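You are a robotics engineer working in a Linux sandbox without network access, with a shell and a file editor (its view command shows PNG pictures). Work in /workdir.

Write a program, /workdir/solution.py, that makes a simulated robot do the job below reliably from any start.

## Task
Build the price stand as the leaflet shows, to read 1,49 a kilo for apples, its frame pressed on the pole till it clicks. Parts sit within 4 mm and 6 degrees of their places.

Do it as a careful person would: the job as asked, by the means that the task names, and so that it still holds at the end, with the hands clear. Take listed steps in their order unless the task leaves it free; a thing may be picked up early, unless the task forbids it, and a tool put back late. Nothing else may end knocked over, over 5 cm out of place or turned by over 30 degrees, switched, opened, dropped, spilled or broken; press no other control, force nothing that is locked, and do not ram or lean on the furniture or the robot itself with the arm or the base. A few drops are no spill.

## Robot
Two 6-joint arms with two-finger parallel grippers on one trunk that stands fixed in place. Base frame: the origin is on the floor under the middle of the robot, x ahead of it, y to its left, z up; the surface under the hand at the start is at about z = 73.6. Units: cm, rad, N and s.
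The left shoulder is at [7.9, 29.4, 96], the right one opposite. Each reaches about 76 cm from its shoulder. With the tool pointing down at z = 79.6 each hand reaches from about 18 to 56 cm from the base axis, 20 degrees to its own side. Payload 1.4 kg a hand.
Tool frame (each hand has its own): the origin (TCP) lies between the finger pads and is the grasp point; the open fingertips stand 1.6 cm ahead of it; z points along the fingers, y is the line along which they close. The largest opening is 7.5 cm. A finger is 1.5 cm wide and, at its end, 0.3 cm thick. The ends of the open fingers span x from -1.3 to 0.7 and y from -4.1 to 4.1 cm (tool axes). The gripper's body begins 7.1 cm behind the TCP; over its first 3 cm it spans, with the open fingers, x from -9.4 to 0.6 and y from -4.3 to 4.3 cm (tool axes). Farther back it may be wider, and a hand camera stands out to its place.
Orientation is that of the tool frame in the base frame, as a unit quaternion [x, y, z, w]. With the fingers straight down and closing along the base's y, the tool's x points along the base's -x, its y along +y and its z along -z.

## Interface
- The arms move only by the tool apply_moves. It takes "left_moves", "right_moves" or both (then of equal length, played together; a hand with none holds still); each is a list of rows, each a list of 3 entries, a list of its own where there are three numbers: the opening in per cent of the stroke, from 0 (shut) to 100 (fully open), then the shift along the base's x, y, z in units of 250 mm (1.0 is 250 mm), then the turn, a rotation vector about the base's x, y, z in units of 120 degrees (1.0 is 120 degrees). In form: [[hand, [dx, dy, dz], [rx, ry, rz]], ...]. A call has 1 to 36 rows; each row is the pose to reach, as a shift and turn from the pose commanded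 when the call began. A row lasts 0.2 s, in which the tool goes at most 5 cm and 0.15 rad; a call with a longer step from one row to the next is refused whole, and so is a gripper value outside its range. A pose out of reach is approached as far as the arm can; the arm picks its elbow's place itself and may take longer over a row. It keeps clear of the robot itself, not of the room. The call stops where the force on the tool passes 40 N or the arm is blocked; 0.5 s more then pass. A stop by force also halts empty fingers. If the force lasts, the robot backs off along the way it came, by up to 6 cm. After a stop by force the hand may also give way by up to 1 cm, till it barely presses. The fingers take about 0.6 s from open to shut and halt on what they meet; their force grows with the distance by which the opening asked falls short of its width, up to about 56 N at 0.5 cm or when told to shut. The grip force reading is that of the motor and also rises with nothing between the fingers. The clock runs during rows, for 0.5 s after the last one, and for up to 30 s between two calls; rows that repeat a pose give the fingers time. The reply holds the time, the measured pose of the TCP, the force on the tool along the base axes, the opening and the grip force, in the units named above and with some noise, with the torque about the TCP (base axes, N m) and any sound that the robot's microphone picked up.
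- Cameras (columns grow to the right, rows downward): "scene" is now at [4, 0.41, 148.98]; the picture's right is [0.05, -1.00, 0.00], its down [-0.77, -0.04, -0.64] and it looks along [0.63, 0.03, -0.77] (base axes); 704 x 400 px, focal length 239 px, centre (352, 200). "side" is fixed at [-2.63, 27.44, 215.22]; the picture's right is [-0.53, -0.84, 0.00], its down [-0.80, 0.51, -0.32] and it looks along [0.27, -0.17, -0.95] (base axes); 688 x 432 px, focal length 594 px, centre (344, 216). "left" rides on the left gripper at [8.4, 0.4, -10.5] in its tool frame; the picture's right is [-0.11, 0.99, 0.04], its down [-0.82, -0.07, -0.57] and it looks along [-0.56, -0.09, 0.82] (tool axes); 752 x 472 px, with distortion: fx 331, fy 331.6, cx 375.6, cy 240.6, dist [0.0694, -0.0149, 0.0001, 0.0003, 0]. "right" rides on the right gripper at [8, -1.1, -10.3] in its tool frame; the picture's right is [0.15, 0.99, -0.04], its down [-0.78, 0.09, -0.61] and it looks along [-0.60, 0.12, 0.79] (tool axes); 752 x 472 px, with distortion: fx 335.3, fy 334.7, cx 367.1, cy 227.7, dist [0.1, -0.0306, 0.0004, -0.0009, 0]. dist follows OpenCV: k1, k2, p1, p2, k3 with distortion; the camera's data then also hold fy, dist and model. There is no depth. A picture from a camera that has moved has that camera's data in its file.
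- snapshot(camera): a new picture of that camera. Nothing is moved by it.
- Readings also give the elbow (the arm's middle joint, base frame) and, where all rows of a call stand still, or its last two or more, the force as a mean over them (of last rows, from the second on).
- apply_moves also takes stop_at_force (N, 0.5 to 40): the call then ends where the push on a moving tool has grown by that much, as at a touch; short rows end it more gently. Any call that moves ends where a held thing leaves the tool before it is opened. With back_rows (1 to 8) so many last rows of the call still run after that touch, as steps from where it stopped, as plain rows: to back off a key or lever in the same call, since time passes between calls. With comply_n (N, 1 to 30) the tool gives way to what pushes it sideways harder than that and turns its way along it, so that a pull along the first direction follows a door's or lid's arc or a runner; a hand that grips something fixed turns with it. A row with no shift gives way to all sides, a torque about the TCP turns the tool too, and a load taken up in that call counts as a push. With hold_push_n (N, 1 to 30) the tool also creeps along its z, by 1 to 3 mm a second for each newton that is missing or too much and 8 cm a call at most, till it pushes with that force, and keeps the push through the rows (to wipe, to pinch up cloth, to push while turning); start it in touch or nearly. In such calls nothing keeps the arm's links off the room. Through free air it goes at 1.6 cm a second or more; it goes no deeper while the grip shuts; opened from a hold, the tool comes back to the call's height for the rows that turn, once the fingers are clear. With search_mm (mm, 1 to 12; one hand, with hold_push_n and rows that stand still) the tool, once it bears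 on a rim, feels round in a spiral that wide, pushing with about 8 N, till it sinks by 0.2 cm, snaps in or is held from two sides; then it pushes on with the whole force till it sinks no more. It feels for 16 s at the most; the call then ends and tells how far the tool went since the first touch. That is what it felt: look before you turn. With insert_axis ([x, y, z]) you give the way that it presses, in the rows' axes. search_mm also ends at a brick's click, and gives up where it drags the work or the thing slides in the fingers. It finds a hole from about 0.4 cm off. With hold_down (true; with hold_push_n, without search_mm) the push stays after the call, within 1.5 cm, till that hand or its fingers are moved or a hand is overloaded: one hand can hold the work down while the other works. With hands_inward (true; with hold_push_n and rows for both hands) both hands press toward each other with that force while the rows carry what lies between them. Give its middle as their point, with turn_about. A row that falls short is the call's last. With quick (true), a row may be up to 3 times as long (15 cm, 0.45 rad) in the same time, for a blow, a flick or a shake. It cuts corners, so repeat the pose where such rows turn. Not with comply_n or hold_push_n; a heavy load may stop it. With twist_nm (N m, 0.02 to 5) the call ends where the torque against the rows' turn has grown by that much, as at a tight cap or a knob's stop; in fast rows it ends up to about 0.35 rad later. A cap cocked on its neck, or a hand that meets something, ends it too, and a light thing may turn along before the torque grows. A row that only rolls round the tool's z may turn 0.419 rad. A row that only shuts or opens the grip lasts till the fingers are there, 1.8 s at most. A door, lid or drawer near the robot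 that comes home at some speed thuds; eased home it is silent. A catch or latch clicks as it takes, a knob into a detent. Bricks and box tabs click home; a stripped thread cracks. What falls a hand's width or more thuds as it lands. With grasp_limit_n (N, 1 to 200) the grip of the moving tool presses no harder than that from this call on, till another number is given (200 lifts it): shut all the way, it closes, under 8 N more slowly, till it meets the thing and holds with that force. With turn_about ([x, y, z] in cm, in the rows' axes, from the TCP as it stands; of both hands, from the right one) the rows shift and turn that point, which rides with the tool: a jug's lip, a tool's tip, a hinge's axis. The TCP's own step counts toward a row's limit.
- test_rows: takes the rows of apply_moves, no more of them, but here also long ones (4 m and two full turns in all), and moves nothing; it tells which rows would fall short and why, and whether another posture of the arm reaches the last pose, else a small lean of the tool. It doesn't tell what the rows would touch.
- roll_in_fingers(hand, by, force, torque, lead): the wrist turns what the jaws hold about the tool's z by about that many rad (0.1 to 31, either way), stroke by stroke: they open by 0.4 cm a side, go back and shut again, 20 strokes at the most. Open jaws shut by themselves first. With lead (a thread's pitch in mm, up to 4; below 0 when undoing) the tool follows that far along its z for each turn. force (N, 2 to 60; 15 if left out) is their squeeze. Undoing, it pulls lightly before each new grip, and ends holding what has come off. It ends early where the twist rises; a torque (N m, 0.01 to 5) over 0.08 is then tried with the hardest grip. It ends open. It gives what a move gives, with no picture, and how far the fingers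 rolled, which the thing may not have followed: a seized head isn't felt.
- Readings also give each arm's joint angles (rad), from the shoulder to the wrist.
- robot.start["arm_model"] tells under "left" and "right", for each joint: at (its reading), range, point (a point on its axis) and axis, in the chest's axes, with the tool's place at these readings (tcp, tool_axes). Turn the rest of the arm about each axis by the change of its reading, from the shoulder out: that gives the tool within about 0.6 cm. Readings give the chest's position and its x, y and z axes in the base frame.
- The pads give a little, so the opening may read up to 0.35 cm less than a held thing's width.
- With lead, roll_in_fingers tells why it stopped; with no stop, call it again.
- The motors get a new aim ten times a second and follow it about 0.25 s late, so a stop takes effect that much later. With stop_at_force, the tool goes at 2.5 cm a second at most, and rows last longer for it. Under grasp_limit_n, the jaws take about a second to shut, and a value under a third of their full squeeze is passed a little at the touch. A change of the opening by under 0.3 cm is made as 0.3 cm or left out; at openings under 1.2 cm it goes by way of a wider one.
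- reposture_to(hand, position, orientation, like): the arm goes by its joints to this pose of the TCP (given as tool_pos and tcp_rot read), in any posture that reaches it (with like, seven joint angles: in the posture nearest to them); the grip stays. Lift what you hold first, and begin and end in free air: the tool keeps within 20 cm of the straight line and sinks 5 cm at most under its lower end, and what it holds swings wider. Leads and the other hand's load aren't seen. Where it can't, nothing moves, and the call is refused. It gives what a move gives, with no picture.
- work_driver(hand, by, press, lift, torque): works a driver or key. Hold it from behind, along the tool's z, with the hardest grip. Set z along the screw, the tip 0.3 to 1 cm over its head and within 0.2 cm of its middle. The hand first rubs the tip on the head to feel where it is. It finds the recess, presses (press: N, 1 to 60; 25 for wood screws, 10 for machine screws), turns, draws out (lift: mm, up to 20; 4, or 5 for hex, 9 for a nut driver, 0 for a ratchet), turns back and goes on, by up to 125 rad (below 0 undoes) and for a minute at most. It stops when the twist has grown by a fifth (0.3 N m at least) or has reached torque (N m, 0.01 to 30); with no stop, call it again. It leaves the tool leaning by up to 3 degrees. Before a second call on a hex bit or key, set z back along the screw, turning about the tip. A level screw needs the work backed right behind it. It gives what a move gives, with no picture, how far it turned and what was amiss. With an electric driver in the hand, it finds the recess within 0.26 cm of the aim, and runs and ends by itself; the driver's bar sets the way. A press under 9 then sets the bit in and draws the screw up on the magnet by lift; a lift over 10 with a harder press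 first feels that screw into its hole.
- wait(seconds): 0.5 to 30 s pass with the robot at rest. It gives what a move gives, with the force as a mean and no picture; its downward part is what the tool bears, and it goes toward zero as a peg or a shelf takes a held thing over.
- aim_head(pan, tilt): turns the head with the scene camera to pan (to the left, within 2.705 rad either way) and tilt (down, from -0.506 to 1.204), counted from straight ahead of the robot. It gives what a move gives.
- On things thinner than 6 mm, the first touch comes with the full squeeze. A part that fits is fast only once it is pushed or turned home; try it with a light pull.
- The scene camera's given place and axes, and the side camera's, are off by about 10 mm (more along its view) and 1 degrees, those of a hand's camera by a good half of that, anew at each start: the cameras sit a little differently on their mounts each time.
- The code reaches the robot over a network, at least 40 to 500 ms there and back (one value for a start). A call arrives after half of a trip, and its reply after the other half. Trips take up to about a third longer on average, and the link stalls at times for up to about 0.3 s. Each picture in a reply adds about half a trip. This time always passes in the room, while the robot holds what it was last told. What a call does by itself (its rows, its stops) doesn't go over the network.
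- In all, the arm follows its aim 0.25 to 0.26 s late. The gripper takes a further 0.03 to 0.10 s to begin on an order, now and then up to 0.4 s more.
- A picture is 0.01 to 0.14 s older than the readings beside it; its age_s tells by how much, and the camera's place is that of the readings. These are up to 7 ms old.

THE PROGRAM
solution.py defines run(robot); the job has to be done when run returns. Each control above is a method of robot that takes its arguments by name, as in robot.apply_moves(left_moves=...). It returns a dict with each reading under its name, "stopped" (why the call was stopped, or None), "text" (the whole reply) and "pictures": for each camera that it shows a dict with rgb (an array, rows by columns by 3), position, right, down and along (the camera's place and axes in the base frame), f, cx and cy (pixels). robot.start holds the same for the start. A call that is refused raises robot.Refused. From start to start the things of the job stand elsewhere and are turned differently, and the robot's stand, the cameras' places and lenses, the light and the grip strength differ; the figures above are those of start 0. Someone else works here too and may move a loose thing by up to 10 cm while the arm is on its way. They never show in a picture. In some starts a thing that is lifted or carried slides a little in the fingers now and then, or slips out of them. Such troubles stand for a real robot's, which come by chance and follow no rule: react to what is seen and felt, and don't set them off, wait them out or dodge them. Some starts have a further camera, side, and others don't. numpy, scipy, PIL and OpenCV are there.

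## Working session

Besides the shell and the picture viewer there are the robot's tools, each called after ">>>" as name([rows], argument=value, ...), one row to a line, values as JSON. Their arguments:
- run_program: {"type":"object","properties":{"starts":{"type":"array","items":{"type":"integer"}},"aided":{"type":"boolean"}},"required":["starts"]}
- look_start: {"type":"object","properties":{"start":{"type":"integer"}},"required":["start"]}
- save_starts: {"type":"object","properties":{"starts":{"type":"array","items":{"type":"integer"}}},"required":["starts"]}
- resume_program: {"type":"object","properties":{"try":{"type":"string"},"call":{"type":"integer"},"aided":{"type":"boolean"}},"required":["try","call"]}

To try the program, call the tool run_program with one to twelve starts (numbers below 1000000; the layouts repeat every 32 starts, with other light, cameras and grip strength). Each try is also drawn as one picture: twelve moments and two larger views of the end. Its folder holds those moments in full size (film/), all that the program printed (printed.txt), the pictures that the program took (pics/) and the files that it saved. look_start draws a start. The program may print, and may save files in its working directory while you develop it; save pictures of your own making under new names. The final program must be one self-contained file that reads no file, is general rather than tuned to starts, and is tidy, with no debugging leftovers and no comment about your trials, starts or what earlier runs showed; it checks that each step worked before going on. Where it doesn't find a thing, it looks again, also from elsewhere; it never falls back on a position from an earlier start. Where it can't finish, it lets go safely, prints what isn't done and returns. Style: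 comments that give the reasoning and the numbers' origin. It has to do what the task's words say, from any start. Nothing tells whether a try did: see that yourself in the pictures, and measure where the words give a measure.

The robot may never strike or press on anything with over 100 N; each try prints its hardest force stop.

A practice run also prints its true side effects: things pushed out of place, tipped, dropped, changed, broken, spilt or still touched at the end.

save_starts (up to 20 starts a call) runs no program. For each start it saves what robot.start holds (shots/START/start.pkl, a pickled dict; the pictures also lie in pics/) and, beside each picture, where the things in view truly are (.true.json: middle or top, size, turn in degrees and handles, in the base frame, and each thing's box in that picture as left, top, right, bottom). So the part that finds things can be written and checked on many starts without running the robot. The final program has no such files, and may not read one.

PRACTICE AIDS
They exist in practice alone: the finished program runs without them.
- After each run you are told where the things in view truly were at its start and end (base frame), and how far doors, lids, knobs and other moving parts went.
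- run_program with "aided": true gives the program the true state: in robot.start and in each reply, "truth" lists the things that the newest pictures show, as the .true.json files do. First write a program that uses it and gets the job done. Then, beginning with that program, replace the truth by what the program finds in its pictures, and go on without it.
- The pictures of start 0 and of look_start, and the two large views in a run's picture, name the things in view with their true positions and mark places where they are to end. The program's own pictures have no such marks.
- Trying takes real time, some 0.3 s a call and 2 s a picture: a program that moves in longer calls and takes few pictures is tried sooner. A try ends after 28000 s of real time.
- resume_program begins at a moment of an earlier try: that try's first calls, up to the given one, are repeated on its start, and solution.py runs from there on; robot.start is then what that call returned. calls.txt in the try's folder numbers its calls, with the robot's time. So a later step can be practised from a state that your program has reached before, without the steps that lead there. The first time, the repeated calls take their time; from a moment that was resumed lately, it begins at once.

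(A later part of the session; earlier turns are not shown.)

```bash
cd /workdir && cat src/d_world.py
```

```text
# ---------------------------------------------------------------- the things
# Boxes (x0, x1, y0, y1, z0, z1, rounding), measured by fitting them to close
# pictures. All parts share one scale, which is found at each start. A part's
# origin is the middle of its bottom; its front looks along -y.

def block(x, y, z0, z1, rounding=0.03, at=(0, 0)):
    return [[at[0] - x, at[0] + x, at[1] - y, at[1] + y, z0, z1, rounding]]


def ring(outer, inner, z0, z1, at=(0, 0)):
    (X, Y), (x, y) = outer, inner
    return [b for s in (-1, 1) for b in block((X - x) / 2, Y, z0, z1, at=(at[0] + s * (X + x) / 2, at[1]))
            + block(x, (Y - y) / 2, z0, z1, at=(at[0], at[1] + s * (Y + y) / 2))]


def frame_boxes():
    """Socket, floor, back wall, middle wall, front lip, then the posts."""
    boxes = [[-9.45, 9.45, *b] for b in ([-1.08, 1.1, 2, 2.75], [0.65, 0.94, 2.75, 7.4],
                                         [-0.26, 0.16, 2.75, 6.63], [-1.08, -0.77, 2.75, 3.3])]
    for x in (-4.6, 0, 4.6):
        boxes += [[x - 0.245, x + 0.245, -0.77, -0.26, 2.75, 5.82], [x - 0.55, x + 0.55, -1.08, -0.77, 3.3, 5.82]]
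    for s in (-1, 1):
        boxes += [[*sorted([s * 9.45, s * inner]), *b] for inner, b in (
            (9.05, [0.16, 0.65, 2.75, 7.4]), (9.0, [-0.77, -0.26, 2.75, 5.82]), (8.65, [-1.08, -0.77, 3.3, 5.82]))]
    return ring((1.09, 1.09), (0.535, 0.535), 0, 2) + [b + [0.04] for b in boxes]


SLOTS = [(x, y) for y in (-4, 4) for x in (-7.2, 0, 7.2)]
POLE_HOLDER, CARD_HOLDER, PEG = (11.3, 0), (-3, 4.25), (-3, -3.57)
PLATES = ("foot", "board", "rack")
BOXES = {
    "foot": block(6.5, 6.5, 0, 0.8, 0.37) + ring((1.297, 1.297), (0.735, 0.735), 0.8, 3.19),
    "pole": block(0.7, 0.7, 0, 7, 0.05) + block(0.5, 0.5, 7, 8.6, 0.1),
    "frame": frame_boxes(),
    "tile": block(2, 0.2, 0, 5.8),
    "card": block(9, 0.2, 0, 12.5),
    "board": block(13.5, 6, 0, 1, 0.17) + ring((9.75, 0.78), (9.25, 0.3), 1, 3.35, CARD_HOLDER)
    + ring((1.6, 1.6), (0.85, 0.85), 1, 3, POLE_HOLDER) + block(0.5, 0.5, 1, 2.6, at=PEG),
    "rack": block(10.5, 6, 0, 1, 0.18) + [b for at in SLOTS for b in ring((2.65, 0.77), (2.18, 0.32), 1, 2.8, at)],
    "leaflet": block(21, 0.2, 0, 28) + [[-20.1, 20.1, -0.25, 0, z - 0.05, z + 0.05, 0] for z in (0.9, 12.9, 25)]
    + [[x - 0.05, x + 0.05, -0.25, 0, 0.9, 25, 0] for x in np.linspace(-20.1, 20.1, 5)],     # its printed lines
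}
# Fewer and fuller boxes, for keeping clear.
HULLS = {
    **BOXES,
    "foot": BOXES["foot"][:1] + block(1.3, 1.3, 0.8, 3.2),
    "frame": block(1.09, 1.09, 0, 2) + block(9.45, 1.09, 2, 5.82) + block(9.45, 0.6, 5.82, 7.4, at=(0, 0.34)),
    "board": BOXES["board"][:1] + BOXES["board"][-1:] + block(9.75, 0.78, 1, 3.35, at=CARD_HOLDER)
    + block(1.6, 1.6, 1, 3, at=POLE_HOLDER),
    "rack": BOXES["rack"][:1] + [b for at in SLOTS for b in block(2.65, 0.77, 1, 2.8, at=at)],
    "leaflet": block(21.5, 7, 0, 28.5, at=(0, 6.3)),
}
# The robot's own platform, the mast of its head and the feet of its arms.
TRUNK = [[-12, 16.7, -45, 45, 60, 89.5], [-9, 3, -5, 5, 89, 160], [2, 10, 26, 34, 89, 97], [2, 10, -34, -26, 89, 97]]


class Joint:
    """Where a part belongs: its seat on its parent, that deep under the rim.

    The fits have half a millimetre of play, less than the arms can hit. So a part
    finds the opening by touch, on a `way` of x, y, height over the rim, share of
    the tilt about its corner, and yaw. The way overshoots by some millimetres,
    which the soft arm takes up."""

    def __init__(self, parent, seat, depth, way, corner=0, tilt=(0, 0)):
        self.parent, self.seat, self.depth = parent, seat, depth
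        self.way, self.corner, self.tilt = way, vec(corner, 0, 0), vec(*tilt, 0)

    def poses(self, scale):
        """The way as poses in the seat's axes."""
        return [shift(x, y, z + self.depth * scale) @ turn(share * self.tilt + yaw * UP, scale * self.corner)
                for x, y, z, share, yaw in self.way]


def pocket(x):
    """A tile comes tilted and off to one side, slides down along the middle wall
    till its low corner is in, is drawn sideways against the post and set upright."""
    return Joint("frame", (x, -0.515, 2.75), 3.07, corner=-2, tilt=(0.04, -0.2), way=[
        (0.75, -0.3, 1.3, 1, -0.04), (0.75, -0.3, -0.15, 1, -0.04), (0.75, 0.6, -0.25, 1, -0.04),
        (0.6, 0.6, -0.65, 1, -0.04), (-0.7, 0.6, -0.7, 1, -0.04), (-0.7, 0.6, -0.65, 0.65, 0.04),
        (-0.4, 0.4, -1.2, 0, 0.02), (0, 0.1, -1.6, 0, 0)])


# A square peg rubs round on the rim, ever wider and harder, till it drops in.
SPIRAL = [(0, 0, 0.6, 0, 0), (0, 0, -0.25, 0, 0),
          *[(r * np.cos(15 * np.pi * r), r * np.sin(15 * np.pi * r), -0.1 - r, 0, 0) for r in np.linspace(0.2, 0.6, 19)],
          (0, 0, -0.7, 0, 0), (0, 0, -1.2, 0, 0)]
# In the leaflet's order.
JOINTS = {
    "foot": Joint("table", (0, 0, 0), 0, [(0, 0, 1.5, 0, 0)]),
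    "pole": Joint("foot", (0, 0, 0.8), 2.39, SPIRAL),
    "frame": Joint("pole", (0, 0, 7), 1.6, SPIRAL),
    "tile one": pocket(-6.9), "tile four": pocket(-2.3), "tile nine": pocket(2.3), "tile kilo": pocket(6.9),
    # The card comes up against the tiles' backs, then slides down along the back wall.
    "card": Joint("frame", (0, 0.405, 2.75), 4.65, corner=9, tilt=(0, 0.085), way=[
        (-0.8, 0.15, 1.8, 1, 0), (-0.8, 0.15, -0.2, 1, 0), (-0.8, -0.8, -0.3, 1, 0), (-0.8, -0.8, -0.9, 1, 0),
        (-0.8, 0.6, -0.95, 1, 0), (-0.8, 0.6, -1.4, 1, 0), (0.7, 0.5, -1.45, 1, 0), (0.5, 0.7, -1.7, 0, -0.02),
        (-0.4, 0.7, -1.9, 0, 0.02), (0, 0.2, -2.5, 0, 0)]),
}


def kind_of(name):
    return name.split()[0]


def lying(M):
    return M[2, 2] < 0.9


class World:
    """Where the things are believed to be, and the room that they leave."""

    def __init__(self, scale, table, poses=(), rests=()):
        self.scale, self.table = scale, table
        self.shapes = {kind: Shape(boxes, self.size(kind)) for kind, boxes in BOXES.items()}
        self.poses = dict(poses)
        self.rests = dict(rests)    # name: (what it rests on, how loosely, its seat there if it has one)

    def size(self, name):
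        return 1 if name == "leaflet" else self.scale

    def shape(self, name):
        return self.shapes[kind_of(name)]

    def at(self, x, y, z):
        """A shift given in the parts' nominal measures."""
        return shift(x * self.scale, y * self.scale, z * self.scale)

    def level(self, M):
        """The nearest pose that stands flat on the table."""
        return shift(*M[:2, 3], self.table) @ rz(yaw_of(M))

    def hull(self, name):
        return np.array(HULLS[kind_of(name)])[:, :6] * self.size(name)

    def middle(self, name):
        return apply(self.poses[name], self.shape(name).middle)

    def over(self, name, points):
        """Which of the points are over a thing's plate."""
        return np.all(abs(apply(inv(self.poses[name]), points)[..., :2]) < self.hull(name)[0, [1, 3]], axis=-1)

    def ground(self, points):
        """The height of the table, or of the plate, under each point."""
        return self.table + sum(self.over(n, points) * self.hull(n)[0, 5] for n in PLATES if n in self.poses)

    def move(self, name, M):
        """Puts a thing elsewhere, with all that rests on it."""
        for other, (parent, _, _) in self.rests.items():
            if parent == name and other in self.poses:
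                self.move(other, M @ inv(self.poses[name]) @ self.poses[other])
        self.poses[name] = M

    def update(self, poses):
        for name in sorted(poses, key=lambda n: -len(self.family(n))):
            self.move(name, poses[name])

    def settle(self, name, M):
        """Notes a thing as resting loosely where it was found."""
        self.move(name, M)
        if name in PLATES or name == "leaflet":
            self.rests[name] = ("table", ON_TABLE if name in PLATES else LYING, None)
            return
        plate = next((n for n in PLATES if n in self.poses and self.over(n, self.middle(name))), "table")
        self.rests[name] = (plate, LYING if lying(M) else STANDING, None)

    def family(self, name):
        """A thing and all that rests on it."""
        return [name] + [n for other, rest in self.rests.items() if rest[0] == name for n in self.family(other)]

    def company(self, name):
        """All that rests, directly or not, on the same thing as this one."""
        parent = self.rests[name][0]
        return self.company(parent) if parent in self.poses else self.family(name)

    def balls(self, name, M=np.eye(4), radius=0.2):
        """Small balls along the edges of a thing's hull."""
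        points = []
        for box in self.hull(name):
            lo, hi = box[0::2] + radius, np.maximum(box[1::2] - radius, box[0::2] + radius)
            axes = [np.linspace(a, b, int(np.ceil((b - a) / 2.5 - 0.1)) + 1) for a, b in zip(lo, hi)]
            points += list(np.transpose(grid(*axes)))
        return placed(M, np.c_[points, np.full(len(points), radius)])

    def room(self, balls, without=(), only=None, table=True):
        """The least gap between the balls and the things, for each set of balls."""
        names = [n for n in only or self.poses if n not in without]
        boxes = [(self.poses[n], box) for n in names for box in self.hull(n)]
        gap = np.full(balls.shape[:-1], 9.0)
        if only is None:
            boxes += [(np.eye(4), np.array(box)) for box in TRUNK]
            if table:
                gap = np.minimum(gap, balls[..., 2] - balls[..., 3] - self.table)
        points, radii, gap = balls[..., :3].reshape(-1, 3), balls[..., 3].ravel(), gap.ravel()
        for M, box in boxes:
            beyond = np.abs(apply(inv(M @ shift(*(box[0::2] + box[1::2]) / 2)), points)) - (box[1::2] - box[0::2]) / 2
            outside = np.maximum(beyond, 0)
            gap = np.minimum(gap, np.sqrt(np.einsum("ij,ij->i", outside, outside)) - radii)
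        return gap.reshape(balls.shape[:-1]).min(-1)


def gap_between(a, b):
    """The least gap between two sets of balls."""
    squares = (np.sum(a[..., :3] ** 2, -1)[..., :, None] + np.sum(b[..., :3] ** 2, -1)[..., None, :]
               - 2 * a[..., :3] @ np.swapaxes(b[..., :3], -1, -2))
    return (np.sqrt(np.maximum(squares, 0)) - a[..., :, None, 3] - b[..., None, :, 3]).min((-1, -2))


def arm_gap(a, b):
    """The room between two arms' balls. The robot itself halts when links or
    hand bodies come within 4 cm of each other."""
    return np.minimum(gap_between(a, b), gap_between(a[..., :16, :], b[..., :16, :]) - 3.5)


def find_route(start, goal, room, rng):
    """Corners of a way in joint space on which `room` stays at 2 cm, or near the
    ends at what it is there. Corners are drawn round the two ends and between
    them, mostly with the shoulder drawn back, which lifts the hand."""
    reach = vec(40, 40, 35, 25, 20, 12)     # cm that a rad of each joint moves the hand
    ends = np.minimum(room(np.array([start, goal])) - 0.25, 2)

    def length(a, b):
        return norm((b - a) * reach, axis=-1)

    def free(a, b):
        for step in (12, 1.5):
            path = np.linspace(a, b, int(length(a, b) / step) + 3)[1:-1]
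            need = np.minimum(ends[0] + 0.1 * length(start, path), ends[1] + 0.1 * length(path, goal))
            if np.any(room(path) < np.minimum(need, 2)):
                return False
        return True

    if free(start, goal):
        return [goal]
    middles = start + rng.choice([0, 0, 0.25, 0.5, 0.75, 1, 1], (1000, 1)) * (goal - start)
    spread = rng.uniform(0.2, 1.6, (1000, 1)) * (rng.normal(size=(1000, 6)) * [0.25, 0.2, 0.3, 0.3, 0.25, 0.3]
                                                 - [0, 0.3, 0, 0, 0, 0])
    corners = np.clip(middles + spread, LOWEST + 0.1, HIGHEST - 0.1)
    corners = corners[room(corners) > 2.5]
    trees = [[start]], [[goal]]
    for corner in sorted(corners, key=lambda q: length(start, q) + length(q, goal))[::2]:
        ways = []
        for tree in trees:
            nearest = sorted(tree[1:], key=lambda way: length(way[-1], corner) + 10 * len(way))[:1]
            way = next((way + [corner] for way in tree[:1] + nearest if free(way[-1], corner)), None)
            if way:
                tree.append(way)
                ways.append(way)
        if len(ways) == 2:
            return ways[0][1:] + ways[1][-2::-1]
    return None
```

```bash
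cd /workdir && cat src/e_rig.py
```

```text
# ------------------------------------------------------- moving and looking
# How loosely a thing rests: standard deviations of three shifts and three turns.

ON_TABLE = (0.4, 0.4, 0.03, 0.003, 0.003, 0.03)
STANDING = (0.15, 0.15, 0.02, 0.04, 0.02, 0.04)
LYING = (0.4, 0.4, 0.4, 0.05, 0.05, 0.05)
# Between the pads, in the tool's axes: a part can only slide and turn along them.
GRIPPED = (0.3, 0.04, 0.3, 0.012, 0.06, 0.012)
HEAD_READING = vec(1, 1, 1.5, 0.02, 0.02, 0.02)
TABLE = 73.9    # the nominal height; the robot may stand 1 cm higher or lower
# Shares of matching edge points. A right fit gives 0.6 to 0.9, clutter about 0.2,
# and a fit that has slipped by one edge up to 0.45.
SURE, FOUND = 0.62, 0.48
# The finger's outline that faces the hand camera: x, thickness behind the pad, z.
FINGER_LINE = np.array([[0.92, 1.99, -5.08], [0.76, 0.62, -1.4], [0.55, 0.26, 1.53], [0.55, 0, 1.53],
                        [-0.53, 0, 1.57], [-1.8, 0, 0.15], [-4.14, 0, -3.5]])
HAND_CORNERS = np.transpose(grid([-9.4, 0.8], [-6.2, 6.2], [-10, -6.6]))
# Swung outward, the arms hide nothing of the table from the head.
PARKED = {"left": vec(0.85, 0, 1.6, 1.2, 0, 0), "right": vec(-0.85, 0, 1.6, 1.2, 0, 0)}


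class Rig:
    """Both arms, the cameras and what they have found out about the things."""

    def __init__(self, robot):
        self.robot = robot
        self.left, self.right = self.arms = Arm(robot, "left"), Arm(robot, "right")
        self.left.other, self.right.other = self.right, self.left
        self.rng = np.random.default_rng(0)
        self.world = World(1.0, TABLE)
        self.daring = 0     # how much of the spare in the arms' balls is given up
        self.head, self.head_error = None, np.eye(4)    # its camera as read, and the true one in those axes

    def holder(self, name):
        return next((arm for arm in self.arms if arm.held == name), None)

    def place(self, name):
        """A thing's pose; a held one goes with its hand."""
        for arm in self.arms:
            if arm.held:
                self.world.move(arm.held, arm.tool @ arm.in_hand)
        return self.world.poses.get(name)

    def room(self, arm, q, width=None, without=(), alone=False):
        """The least gap round the arm at these joint angles, with what it holds
        or else with an empty hand of that width. `alone` leaves the other arm out."""
        self.place(None)
        if width is None:
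            # A heavy part sways and sags, so it gets a millimetre more for each newton.
            load = self.world.balls(arm.held, arm.in_hand) + [0, 0, 0, 0.15 * arm.load] if arm.held else ()
            balls, without = arm.balls(q, max(arm.width, arm.opening), load), (arm.held, *without)
        else:
            balls = arm.balls(q, width)
        balls[..., :14, 3] -= self.daring
        gap = self.world.room(balls, without)
        gap = np.minimum(gap, gap_between(balls[..., :2, :], balls[..., 9:, :]) + 1)
        if not alone:
            other = arm.other
            gap = np.minimum(gap, arm_gap(balls, other.balls(other.q, other.width)))
        return gap

    def strain(self, arm, tools, widths, without=(), alone=True):
        """The cost of each tool pose: it grows as slack and room run out."""
        q, slack = arm.joints(tools)
        cost, near = np.full(slack.shape, np.inf), slack > 0
        if near.any():
            room = self.room(arm, q[near], np.broadcast_to(widths, slack.shape)[near], without, alone)
            cost[near] = np.where(room > 0.1, 2 / (0.5 + slack[near]) + 0.4 / np.maximum(room, 0.1), np.inf)
        return cost

    def go(self, arm, goal):
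        """Takes an arm to these joint angles on a free way."""
        route = find_route(arm.q, goal, lambda q: self.room(arm, q), self.rng)
        if route is None:
            raise Trouble(f"no free way for the {arm.side} arm")
        arm.travel(route)

    def reach(self, arm, tool):
        """Takes a tool to a pose on a free way."""
        goal, slack = arm.joints(tool)
        if slack < -0.8:
            raise Trouble(f"the {arm.side} hand can't reach that far")
        self.go(arm, goal)

    def park(self, arm):
        if np.abs(arm.q - PARKED[arm.side]).max() > 0.2:
            self.go(arm, PARKED[arm.side])

    def hiders(self, arm, own):
        """The arm's parts as (shape, pose, margin), for its own camera or another."""
        fingers = [Solid(piece * [1, s, 1]) for piece in finger_corners(arm.width) for s in (1, -1)]
        parts = [(finger, arm.tool, 0.07 if own else 0.25) for finger in fingers] + [(Solid(HAND_CORNERS), arm.tool, 0.2)]
        return parts if own else parts + [(Balls(arm.balls(arm.q, arm.width)[:16]), np.eye(4), 0.3)]

    def face(self, arm, points, merit, distances, without=(), busy=None):
        """Takes the hand's camera to where it sees the points, if it can. `merit`
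        rates the directions from the points to the camera. The other arm is left
        room to go on to the joint angles `busy`."""
        middle, other = np.mean(points, axis=0), arm.other
        azimuth, elevation, distance = grid(np.arange(24) * np.pi / 12, rad([8, 20, 32, 45, 60, 75]), distances)
        eyes = shift(*middle) @ rz(azimuth) @ ry(-elevation) @ shift(distance, 0, 0) @ ry(-np.pi / 2)
        # The fingers fill one half of the picture, so aim 17 degrees off its middle.
        tools = eyes[:, None] @ rz(np.arange(12) * np.pi / 6) @ rx(-0.29) @ inv(arm.mount)
        q, slack = arm.joints(tools)
        self.place(None)
        hiders = self.hiders(other, False) + [
            (self.world.shape(n), M, 0) for n, M in self.world.poses.items() if n not in without]
        score = np.full(slack.shape, -np.inf)
        for i in np.flatnonzero(slack.max(1) > 1):
            eye = eyes[i, :3, 3]
            hidden = np.any([s.hides(apply(inv(M), eye), apply(inv(M), points), m) for s, M, m in hiders], axis=0)
            score[i] = merit(unit(eye - middle)) - 2 * hidden.mean() - 0.01 * distance[i]
        x, y, z = np.moveaxis(apply(inv(tools @ arm.mount), points), -1, 0)
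        score -= 2 * np.mean((abs(x) > z) | (y < -0.62 * z) | (y > 0.05 * z), axis=-1)    # out of the free half
        score = np.where(slack > 1, score - 0.05 * norm(q - arm.q, axis=-1), -np.inf).ravel()
        q = q.reshape(-1, 6)[np.argsort(-score)[:np.isfinite(score).sum()]]
        q = q[arm_gap(arm.balls(q, arm.width), other.balls(other.q if busy is None else busy, STROKE)) > 3]
        for goal in q[self.room(arm, q) > 3][:12:2] if len(q) else ():
            route = find_route(arm.q, goal, lambda q: self.room(arm, q), self.rng)
            if route:
                arm.travel(route)
                return True
        return False

    def calibrate(self, arm):
        """The camera's given place in the hand is about 0.5 cm off. Its own
        fingers show the true one, which is what grasping needs. Of two pictures
        with different backgrounds, the one that matches better is taken."""
        line, results = FINGER_LINE + [0, arm.width / 2, 0], []
        for view in (View(self.robot.start["pictures"][arm.side]), arm.snapshot()):
            fit = Fit()
            fit.add_view("camera", view, arm.given_mount)
            fit.tie("base", "camera", (0.4, 0.4, 0.7, 0.01, 0.01, 0.01))
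            fit.add_body("fingers", Outline([line, line * [1, -1, 1]]), np.eye(4), on="base")
            best_of(fit, [{"camera": shift(x, y, z) @ arm.given_mount} for z in (-1.2, 0, 1.2)
                          for x, y in ((0, 0), (0.5, 0), (-0.5, 0), (0, 0.5), (0, -0.5))], (16, 8, 4, 2))
            results.append((fit.quality()[0], fit.poses["camera"]))
        quality, arm.mount = max(results, key=lambda result: result[0])
        self.note("calibrated", [r[0] for r in results], twist(inv(results[0][1]) @ results[1][1]))
        if quality < FOUND:
            raise Trouble(f"the {arm.side} camera doesn't show its fingers")

    def scene(self, names, views, without=(), margin=0.3):
        """A fit of the cameras and the named things, tied as they rest. The other
        things only hide."""
        world, fit = self.world, Fit()
        self.place(None)
        fit.views = views
        if "scene" in views:
            fit.poses["scene"] = self.head @ self.head_error
            fit.tie("base", "scene", HEAD_READING, self.head)
        for arm in self.arms:
            fit.poses[arm.side] = arm.camera
            fit.tie("base", arm.side, arm.doubt * READING, at=inv(arm.mount))
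            for own, seen_by in ((True, arm), (False, arm.other)):
                for shape, M, spare in self.hiders(arm, own):
                    fit.add_block(shape, M, spare, arm.side, [seen_by.side])
        for name, M in world.poses.items():
            if name in names:
                fit.add_body(name, world.shape(name), M)
            elif name not in without:
                fit.add_block(world.shape(name), M, margin)
        for name in names:
            parent, sigma, seat = world.rests[name]
            arm = next((arm for arm in self.arms if arm.side == parent), None)
            if arm:
                fit.tie(parent, name, GRIPPED, inv(arm.mount) @ arm.squared(), at=inv(arm.in_hand))
            elif parent in names:
                fit.tie(parent, name, sigma, seat)
            else:
                fit.tie("base", name, sigma, world.level(world.poses[name]) if sigma is ON_TABLE else None)
        return fit

    def locate(self, fit, arms, more):
        """Finds the hands' cameras one after the other, by the resting things in
        their own pictures. A held part is left out of the onlooker's picture till
        the end, where it tells that part's direction well but not its distance."""
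        views, fit.views, bodies = fit.views, {}, dict(fit.bodies)
        marks = [name for name in bodies if not self.holder(name)]
        for name in set(bodies) - set(marks):
            fit.add_body(name, self.world.shape(name), fit.poses[name], views=[self.holder(name).side])

        def moved(changes):
            return [{n: change @ fit.poses[n] for n in (v, arm.held) if n in fit.poses} for change in changes]

        for arm in sorted(arms, key=lambda arm: bool(arm.held)):
            v, doubt = arm.side, arm.doubt + more
            fit.views[v] = views[v]
            if marks:
                found = [fit.poses[v]] + search(fit, v, marks, doubt, self.rng, int(2 + 5 * doubt))
                best_of(fit, moved(found @ inv(fit.poses[v])), (7, 4, 3), marks, v)
        fit.bodies = bodies
        if arm.held in bodies and len(arms) == 2 and doubt > 0.5:
            middle, eye = apply(fit.poses[arm.held], self.world.shape(arm.held).middle), fit.poses[arm.other.side]
            seen = [apply(eye @ inv(M), middle) for M in search(fit, arm.other.side, [arm.held], doubt, self.rng, 1)]
            best_of(fit, moved(shift(*spot - middle + depth * unit(spot - eye[:3, 3]))
                               for spot in [middle] + seen for depth in np.linspace(-1.8, 1.8, 7)), (6, 3), bodies)

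    def look(self, arms, names, focus=()):
        """Fits new pictures from these hands and learns from them where the
        tools and the named things are. Those in focus may have slid a little.
        Each of them has to match, and so has each picture as a whole; if that
        isn't sure, the search is made again more widely."""
        views, results = {arm.side: arm.snapshot() for arm in arms}, []
        for more in (0, 0.8):
            fit = self.scene(names, views)
            self.locate(fit, arms, more)
            fit.solve((5, 3, 2))
            for name in focus:
                best_of(fit, [{}] + [{name: M} for M in self.alternatives(fit, name, 3, 1 + more)], (3, 2), [name])
            shares = [fit.quality(name) for name in focus] + [fit.quality(view=v) for v in views]
            results.append((min([share for share, count in shares if count > 10], default=0), fit))
            if results[-1][0] > SURE:
                break
        share, fit = max(results, key=lambda result: result[0])
        self.last, self.shares = fit, [round(float(r[0]), 2) for r in results]
        if share < FOUND:
            raise Trouble(f"the {' and the '.join(focus or names)} can't be seen where expected")
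        for arm in self.arms:
            arm.error = inv(forward(arm.side, arm.q)) @ fit.poses[arm.side] @ inv(arm.mount)
            if arm in arms and (len(arms) == 2 or names != [arm.held]):
                arm.checked = forward(arm.side, arm.q)
            if arm.held in names:
                arm.in_hand = inv(arm.tool) @ fit.poses[arm.held]
        self.world.update({name: fit.poses[name] for name in names})

    def alternatives(self, fit, name, count, spread=1):
        """Other likely poses of a thing within the play of its rest. Thin parts
        have pairs of close edges, between which a local fit can slip."""
        _, _, _, weight = next(tie for tie in fit.ties if tie[1] == name)
        steps = self.rng.normal(size=(1500, 6)) * self.rng.uniform(0.3, 2.5 * spread, (1500, 1)) @ np.linalg.inv(weight).T
        poses = fit.poses[name] @ pose(Rotation.from_rotvec(steps[:, 3:]).as_matrix(), steps[:, :3])
        corners = self.world.balls(name)[:, :3]
        chosen = [fit.poses[name]]
        for M in poses[np.argsort(-fit.rate(name, poses))[:60]]:
            if len(chosen) <= count and norm(apply(np.array(chosen), corners) - apply(M, corners), axis=2).max(1).min() > 0.3:
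                chosen.append(M)
        return chosen[1:]
```

```bash
cd /workdir && cat src/f_survey.py
```

```text
# ------------------------------------------------------------ finding things

def ramp(x, a, b):
    return np.clip((x - a) / (b - a), 0, 1)


def tints(view, camera, table):
    """Soft masks of the things' colours. They are judged by log ratios against
    the table's own colour, which cancels the light's and the camera's cast."""
    x, y = grid(range(22, 60, 2), range(-44, 45, 2))
    local = apply(inv(camera), np.c_[x, y, np.full(len(x), table)])
    pixels = view.project(local[local[:, 2] > 1])
    colours = np.array(sorted(view.sample(view.rgb, pixels[None, view.usable(pixels)])[0].astype(float), key=sum))
    # Things and fingers cover up to half of these points, and all are darker.
    top = np.median(colours[int(0.6 * len(colours)):], axis=0)
    r, g, b = np.log((cv2.GaussianBlur(view.rgb, (0, 0), 0.8) + 4.0) / (top + 4)).astype(np.float32).transpose(2, 0, 1)
    light, neutral = (r + g + b) / 3, ramp(np.maximum(abs(r - g), g - b), 0.25, 0.12)
    return {"dark": neutral * ramp(light, -0.35, -0.6), "pale": neutral * ramp(light, -0.9, -0.6),
            "grey": neutral * ramp(b - r, 0.04, 0.11) * ramp(light, -0.7, -0.45),
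            "wood": ramp(r - b, 0.1, 0.22) * ramp(r - g, -0.1, 0), "yellow": ramp(r - b, 0.55, 0.85),
            "green": ramp(g - r, 0.08, 0.2) * ramp(g - b, -0.1, 0), "red": r - g, "light": light,
            "print": ramp(cv2.GaussianBlur(neutral * abs(light - cv2.GaussianBlur(light, (0, 0), 3)), (0, 0), 5), 0.02, 0.08)}


def find_brink(view, camera, table):
    """The table's near edge as x at y = 0 and a slope: the farthest line along most
    of which the top gives way to something darker, be it the robot's platform."""
    light, y = tints(view, camera, table)["light"], np.arange(-30, 31)
    lines = np.transpose(grid(np.arange(15, 40, 0.25), np.arange(-0.25, 0.25, 0.01)))
    x = lines[:, :1] + lines[:, 1:] * y
    top, beyond = (view.sample(light, view.project(apply(inv(camera), shift(x + dx, y, table)[..., :3, 3]))) for dx in (0.6, -0.3))
    share = np.mean((top > -0.25) & (beyond < top - 0.1), axis=1)
    return lines[np.argmax(share + 0.3 * lines[:, 0] * (share > min(0.65, 0.8 * share.max())))]


# What a thing shows from afar: one or two rectangles as tint, middle and half sides.
PATCHES = {
    "foot": [("dark", (0, 0, 0.8), (6.5, 6.5, 0))],
    "board": [("wood", (0, 0, 1), (13.5, 6, 0)), ("green", (*CARD_HOLDER, 8), (9, 0, 4))],
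    "rack": [("wood", (0, 0, 1), (10.5, 6, 0)), *[("yellow", (*slot, 4.9), (2, 0, 1.9)) for slot in SLOTS]],
    "leaflet": [("print", (0, 0, 14), (21, 0, 14))],
    "frame": [("grey", (0, 0, 4.7), (9.45, 0, 2.7)), ("grey", (0, 0, 1), (1, 0, 1))],
    "pole": [("dark", (0, 0, 7.8), (0.5, 0, 0.8)), ("pale", (0, 0, 4.5), (0.7, 0, 2.5))],
    "tile": [("yellow", (0, 0, 2.9), (2, 0, 2.9))],
    "card": [("green", (0, 0, 6.25), (9, 0, 6.25))],
}
# How it can rest: its turns about x and its own z in degrees, and its origin's height.
STANCES = {"foot": [(0, 0, 0)], "board": [(0, 0, 0)], "rack": [(0, 0, 0)], "leaflet": [(-19, 0, 0)],
           "frame": [(90, 0, 1.3), (-90, 0, 1.3)], "pole": [(0, 0, 0), (90, 0, 0.7)],
           "tile": [(0, 0, 0), (90, 0, 0.2)], "card": [(0, 0, 0), (90, 0, 0.2)]}
# A tile that was dropped may also lean on a slot's wall or stand on its side.
FALLEN = [(65, 0, 0.2), (90, 32, 1.2), (90, 90, 2)]
# Where to look first for the parts that have a holder.
HOLDERS = {"card": ("board", CARD_HOLDER), "pole": ("board", POLE_HOLDER),
           **{f"tile {k + 1}": ("rack", slot) for k, slot in enumerate(SLOTS)}}
# Into how many equal turns about z its shape falls.
SYMMETRY = {"foot": 4, "pole": 4, "rack": 2, "tile": 2, "card": 2}
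# The tiles' red figures as far as they show above the rack, in cells of 2.5 by 3 mm.
FIGURES = dict(zip(("one", "four", "nine", "kilo", "six", "seven"), np.reshape([c == "#" for c in "".join("""
    .......... .......... .......... .......... .......... ..........
    ...##..... ...#####.. ...####... ....##.... ..######.. .########.
    .####..... ...#####.. ..######.. ...###.... ..#######. .########.
    .####..... ...#####.. .###..###. ...###.... .###..###. .....####.
    ..###..... ..######.. .###..###. ....##.... .###...... .....###..
    ..###..... ..##.###.. .###..###. .......... .###...... .....###..
    ..###..... ..##.###.. .###..###. .......... .#######.. ....###...
    ..###..... .###.###.. .########. .......... .########. ....###...
    ..###..... .##..###.. ..#######. ..#....... .###..###. ...####...
    ..###..... .##..###.. ......###. ..##.###.. .###..###. ...###....
    ..###..... .########. ......###. ..##.###.. .###..###. ...###....
    ..###..##. .########. .###..###. ..##.#.#.. ..##..##.. ..####....
    """.split())], (12, 6, 10)).swapaxes(0, 1).reshape(6, -1)))
ANYWHERE = 62, (48, 0)      # radius and middle of the table's part within reach


class Survey(Rig):
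    """Finding things by their colours first and then by their edges."""

    def paint(self, fit, v, name):
        """A function that rates poses of a thing by the colours in a view. Where
        known things or the fingers may hide it, the colour counts half."""
        world, view, camera = self.world, fit.views[v], fit.poses[v]
        masks, kind = tints(view, camera, world.table), kind_of(name)
        covered, taken = 1 - view.free, np.zeros_like(view.free)
        corners = [(taken, apply(arm.tool, piece * [1, s, 1])) for arm in self.arms if arm.side == v
                   for piece in finger_corners(arm.width) + [HAND_CORNERS] for s in (1, -1)]
        for other in set(world.poses) - {name}:
            alike = PATCHES[kind_of(other)][0][0] == PATCHES[kind][0][0] or other == "leaflet"
            corners += [(taken if alike else covered, apply(world.poses[other], np.transpose(grid(*box.reshape(3, 2)))))
                        for box in np.array(BOXES[kind_of(other)])[:, :6] * world.size(other)]
        for image, points in corners:
            cv2.fillConvexPoly(image, cv2.convexHull(view.project(apply(inv(camera), points)).astype(np.int32)), 1)

        def look_up(mask, poses, points):
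            pixels = view.project(apply(inv(camera) @ poses, points * world.size(name)))
            x, y = np.moveaxis(np.clip(pixels + 0.5, 0, [view.width - 1, view.height - 1]).astype(int), -1, 0)
            return mask[y, x].mean(-1)

        def rate(poses, middle_only=False):
            scores = []
            for tint, middle, half in PATCHES[kind]:
                plain = masks[tint] * (1 - taken) * view.free
                if middle_only:
                    return look_up(plain, poses, middle + np.transpose(grid(*[np.unique([-h, 0, h]) * 0.6 for h in half])))
                steps = np.transpose(grid(*[np.linspace(-1, 1, 5 if h > 2 or not scores else 3) if h else [0] for h in half]))
                rim = steps[abs(steps).max(1) == 1] * (half + min(0.3 + 0.1 * max(half), 1.3) * np.ones(3))
                scores.append(look_up(np.maximum(plain, 0.5 * (covered | taken)), poses, middle + 0.85 * steps * half)
                              - 0.6 * look_up(plain, poses, middle + rim))
            return 0.6 * scores[0] + 0.4 * np.mean(scores[1:] or scores, axis=0)

        return rate

    def guesses(self, fit, v, name, around, radius):
        """The likeliest distinct poses of a thing within a radius, by colour."""
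        world, kind, rate = self.world, kind_of(name), self.paint(fit, v, name)
        step = 0.4 if kind in ("pole", "tile") else 1
        x, y = grid(*[np.arange(c - radius, c + radius, step) for c in around[:2]])
        spots = shift(x, y, world.table)[(x > 17) & (np.hypot(x - around[0], y - around[1]) < radius)]
        if len(STANCES[kind]) > 1:
            spots[:, 2, 3] = world.ground(spots[:, :3, 3])
        chosen, corners = [], np.transpose(grid(*world.hull(name)[0].reshape(3, 2))) + UP
        for angle, roll, height in STANCES[kind] + FALLEN * (kind == "tile" and name in JOINTS):
            stance = world.at(0, 0, height) @ rx(rad(angle)) @ rz(rad(roll))
            stance = shift(*-apply(stance, world.size(name) * vec(*PATCHES[kind][0][1]))[:2], 0) @ stance
            share = rate(spots @ rz(-np.pi / 2) @ stance, True)
            likely = spots[np.argsort(-share)[:np.clip(np.sum(share > 0.2), 1, 1500)]]
            yaws = rad(np.arange(0, 360 / (SYMMETRY.get(kind, 1) if angle == 0 else 1), 7.5))
            yaws = yaws[np.sin(yaws) < -0.5] if kind == "leaflet" else yaws     # it is read from the front
            poses = (likely[:, None] @ rz(yaws) @ stance).reshape(-1, 4, 4)
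            score, points = rate(poses), apply(poses, corners)
            for _ in range(6 // len(STANCES[kind])):
                i = np.argmax(score)
                chosen.append(poses[i])
                score[norm(points - points[i], axis=2).max(1) < 4 * step] = 0
        return chosen, rate

    def seek(self, views, v, name, radius, around=None):
        """Looks for a thing by its colour in one of the views and fits its edges in
        all of them. A thing that is found is put into the world."""
        world, kind, found = self.world, kind_of(name), []
        fit = self.scene([], views, without=world.family(name), margin=0.1)
        guesses, rate = self.guesses(fit, v, name, world.middle(name) if around is None else around, radius)
        rates = [rate] + [self.paint(fit, "scene", name) for other in views if v != other == "scene"]
        before = world.poses.get(name)
        for M in guesses + [before] * (before is not None):
            if rate(M[None])[0] < 0.3:
                continue
            twins = M @ rz(2 * np.pi * np.arange(4) / SYMMETRY.get(kind, 1))
            M, fit.ties = twins[np.argmin(apart(twins, rz(-np.pi / 2) if before is None else before)[1])], []
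            fit.add_body(name, world.shape(name), M)
            for rider in world.family(name)[1:]:
                fit.add_body(rider, world.shape(rider), M @ inv(before) @ world.poses[rider], on=name)
            fit.tie("base", name, (1, 0.5, 1, 0.07, 0.12, 0.07) if lying(M) else (1, 1, 0.1, 0.02, 0.02, 0.15))
            for camera in views:
                fit.tie("base", camera, READING / 50)
            fit.solve((4, 3, 2))
            M = best_of(fit, [{}] + [{name: other} for other in self.alternatives(fit, name, 2)], (3, 2)).poses[name]
            colour, (edges, count) = np.mean([rate(M[None])[0] for rate in rates]), fit.quality()
            self.note(name, M, colour, edges)
            if colour > 0.3 and edges > 0.2 and colour + edges > 0.8:
                # Edges tell less if few show or if they are seen from afar. And most
                # likely a part is still where it was thought to be.
                trust = (0.7 if v == "scene" else 1.5) * count / (count + 10)
                moved = 0 if before is None or name in PLATES else np.minimum(apart(M, before), 1).sum()
                found.append((colour + trust * edges - 0.12 * moved, M))
        if found:
            # One view tells the distance poorly, but nothing lies under the table.
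            M = max(found, key=lambda hit: hit[0])[1]
            sight, sunk = (fit.poses[v] - M)[:3, 3], world.table - world.balls(name, M, 0)[:, 2].min()
            world.settle(name, shift(*max(sunk - 0.1, 0) * sight / sight[2]) @ M if lying(M) else M)
        return bool(found)

    def note(self, *a):
        pass

    def overview(self, pan=0.1):
        """A picture of the whole table from the head."""
        self.robot.aim_head(pan=pan, tilt=0.95)
        picture = self.robot.snapshot(camera="scene")["pictures"]["scene"]
        self.head = camera_pose(picture)
        return {"scene": View(picture)}

    def merge(self, views, names):
        """Fits things and cameras together. Pictures leave the size and the place
        of the whole open; those follow from where the cameras and the table
        should be."""
        for _ in range(4):
            old, fit = self.world, self.scene(names, views).solve((5, 3, 2))
            read = {"scene": self.head, **{arm.side: forward(arm.side, arm.q) @ arm.mount for arm in self.arms}}
            rows = [vec(0, 0, 1, old.table, TABLE) / 0.6, vec(0, 0, 0, 1, 1) / 0.06]
            for v in views:
                rows += list(np.c_[np.eye(3), fit.poses[v][:3, 3], read[v][:3, 3]] / (1.5 if v == "scene" else vec([0.8], [0.8], [0.4])))
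            *offset, growth = np.linalg.lstsq(np.array(rows)[:, :4], np.array(rows)[:, 4], rcond=None)[0]
            poses = {n: pose(M[:3, :3], growth * M[:3, 3] + offset) for n, M in fit.poses.items()}
            self.world = World(old.scale * growth, growth * old.table + offset[2], old.poses, old.rests)
            self.world.update({name: poses[name] for name in names})
            self.head_error = inv(self.head) @ poses["scene"]
            for arm in self.arms:
                if arm.side in views:
                    arm.error = arm.mount @ inv(read[arm.side]) @ poses[arm.side] @ inv(arm.mount)

    def close_up(self, spot, direction):
        """A picture of a spot by the nearer hand that gets there, from about that
        direction. The plates in view show where its camera truly is."""
        for arm in sorted(self.arms, key=lambda arm: norm(SHOULDER[arm.side] - spot)):
            self.park(arm.other)
            if self.face(arm, spot + 3 * np.r_[np.eye(3), -np.eye(3)[:2]], lambda u: 3 * u @ unit(direction), (20, 25, 30)):
                with contextlib.suppress(Trouble):
                    self.look([arm], PLATES)
                return {arm.side: arm.view}, arm.side
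        raise Trouble("no hand gets to look there")

    def figure(self, views, v, name):
        """Reads a tile or the card and turns its pose the right way round. Gives
        the figure, "apples" or "back", or None where the view is too poor."""
        world, view, camera = self.world, views[v], self.scene([], views).poses[v]
        masks = tints(view, camera, world.table)
        squarely = unit(world.middle(name) - camera[:3, 3]) @ world.poses[name][:3, 1]
        M = world.poses[name] @ rz(np.pi * (squarely < 0))
        ways = [M] + [M @ turn([0, np.pi, 0], world.shape(name).middle)] * int(lying(M))     # lying, it has no up

        def sample(tint, way, x, z):
            points = np.stack(np.atleast_2d(x, 0 * x - 0.2, z), axis=-1) * world.scale
            return view.sample(masks[tint] * view.free, view.project(apply(inv(camera) @ way, points)))

        if abs(squarely) < 0.25:
            return None
        if name == "card":
            # The front is green between the apples and the words, the back white.
            green = sample("green", M, *grid(np.arange(-8, 8.5), np.arange(7, 12.1, 0.5))).mean()
            label = "apples" if green > 0.3 else "back" if green < 0.1 else None
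        else:
            z, x = grid(5.15 - 0.3 * np.arange(12), 0.25 * np.arange(-4.5, 5))
            dx, dz = grid(*[np.linspace(-0.3, 0.3, 7)] * 2)
            reds = [sample("red", way, x + dx[:, None], z + dz[:, None]) for way in ways]
            # Print varies by over 0.15, and the right figure correlates by over 0.8.
            # A back only has a small dark mark near its top.
            if np.median(reds[0].std(1)) < 0.08:
                least, spot = 0, grid(np.arange(-1, 1, 0.1), np.arange(3.6, 5.2, 0.1))
                readings = [(np.ptp(sample("light", way, *spot)), "back", k) for k, way in enumerate(ways)]
            else:
                least, readings = 0.72, [(np.corrcoef(cells, red)[0, 1:].max(), label, k)
                                         for k, red in enumerate(reds) for label, cells in FIGURES.items()]
            (second, _, _), (best, label, k) = sorted([(-1, "", 0)] + readings)[-2:]
            if best < max(least, second + 0.1) or sample("yellow", M, x, z).mean() < 0.85:
                return None
            M = ways[k]
        world.poses[name] = M @ rz(np.pi * (label == "back"))
        return label

    def read_tiles(self, views, v):
        """Names the tiles after their figures. One that is turned away is looked
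        at from behind, unless it is the only one left."""
        world = self.world
        labels = {name: None for name in world.poses if kind_of(name) == "tile"}
        for attempt in range(6):
            for name in labels:
                if labels[name] not in FIGURES:
                    labels[name] = self.figure(views, v, name) or labels[name]
            twice = {label for label in FIGURES if list(labels.values()).count(label) > 1}
            labels = {name: None if label in twice else label for name, label in labels.items()}
            unread = sorted((name for name in labels if labels[name] not in FIGURES), key=lambda n: world.middle(n)[0])
            left = set(FIGURES) - set(labels.values())
            if len(left) == len(unread) == 1 and labels[unread[0]]:
                labels[unread.pop()] = left.pop()
            if not unread or not any("tile " + label in JOINTS for label in left):
                break
            name = unread[attempt % len(unread)]
            views, v = self.close_up(world.middle(name) + 2 * UP, world.poses[name][:3, :3] @ [self.rng.normal(0, 0.2), -1, 0.6])
            self.seek(views, v, name, 3)
        for name, label in labels.items():
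            if label in FIGURES:
                world.poses["tile " + label], world.rests["tile " + label] = world.poses.pop(name), world.rests.pop(name)
        for name in set(JOINTS) - set(world.poses) - {"frame"}:
            raise Trouble(f"the {name} can't be told from the others")

    def find(self, name, spot):
        """Looks for a part round a spot with the hands, from a new side each time.
        A tile is only taken for the right one by its figure, unless it lies on it."""
        world, direction = self.world, vec(-0.7, 0, 1)
        for attempt in range(1, 6):
            views, v = self.close_up(spot, direction)
            direction = apply(rz(2.0 * attempt), [-0.7, 0, 1])
            if not self.seek(views, v, name, 16, spot):
                continue
            if kind_of(name) not in ("tile", "card") or name not in JOINTS:
                return
            label, M = self.figure(views, v, name), world.poses[name]
            if f"tile {label}" == name or label == "apples" or label == "back" and (name == "card" or lying(M)):
                return
            if label in FIGURES:
                world.settle("tile " + label, M)
            elif attempt % 2:
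                spot, direction = world.middle(name), 0.6 * UP - M[:3, 1] if abs(M[2, 1]) < 0.6 else direction + 2 * UP
        raise Trouble(f"the {name} can't be found")

    def survey(self, attempt):
        """Finds everything: roughly from the head, then closely with both hands."""
        self.world, self.head_error = World(1.0, TABLE), np.eye(4)
        for arm in self.arms:
            arm.error, arm.checked = np.eye(4), None
            self.park(arm)
            self.calibrate(arm)
        views = self.overview(0.1 + 0.25 * attempt * (-1) ** attempt)
        self.find_plates(views)
        for name in ("leaflet", "frame"):
            self.seek(views, "scene", name, *ANYWHERE)
        eyes = dict(zip(sorted(("board", "rack"), key=lambda n: -self.world.middle(n)[1]), self.arms))
        for plate, arm in eyes.items():
            M = self.world.poses[plate]
            front = unit(UP - M[:3, 1] * np.sign(M[0, 1]))
            if not self.face(arm, apply(M, np.transpose(grid([-7, 7], [-4, 4], [4.5]))), lambda u: 3 * u @ front,
                             (29, 33), self.world.poses):
                raise Trouble(f"no hand gets to look at the {plate}")
            self.look([arm], [plate], [plate])
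            views[arm.side] = arm.view
        self.find_parts(views, eyes)

    def find_plates(self, views):
        """Finds the foot, the board and the rack in the head's picture. The foot's
        plain outline gives the things' size first. The parts are put into their
        holders, as a first guess."""
        for name in PLATES:
            if not self.seek(views, "scene", name, *ANYWHERE):
                raise Trouble(f"the {name} can't be found")
            if name == "foot":
                self.merge(views, [name])
            for part, (plate, spot) in HOLDERS.items():
                if plate == name:
                    self.world.settle(part, self.world.poses[plate] @ self.world.at(*spot, 1))
            self.seek(views, "scene", name, 5)
        self.merge(views, list(self.world.poses))

    def find_parts(self, views, eyes):
        """Finds the parts in the head's picture and in those of the hand that looks
        at their plate, and tells their fronts from their backs."""
        others, head = [name for name in ("leaflet", "frame") if name in self.world.poses], self.head @ self.head_error
        self.merge(views, PLATES)
        for name in others:
            self.world.move(name, self.head @ self.head_error @ inv(head) @ self.world.poses[name])
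            self.seek(views, "scene", name, 6)
        for name, (plate, _) in HOLDERS.items():
            if not any(self.seek(views, eyes[plate].side, name, radius) for radius in (3.5 if plate == "rack" else 7, 16)):
                self.find(name, self.world.middle(name))
        if not self.figure(views, eyes["board"].side, "card"):
            self.find("card", self.world.middle("card"))
        self.read_tiles(views, eyes["rack"].side)
        if "frame" not in others:       # only the card can hide it from the head
            self.find("frame", self.world.middle("card") + [10, 0, 0])
```

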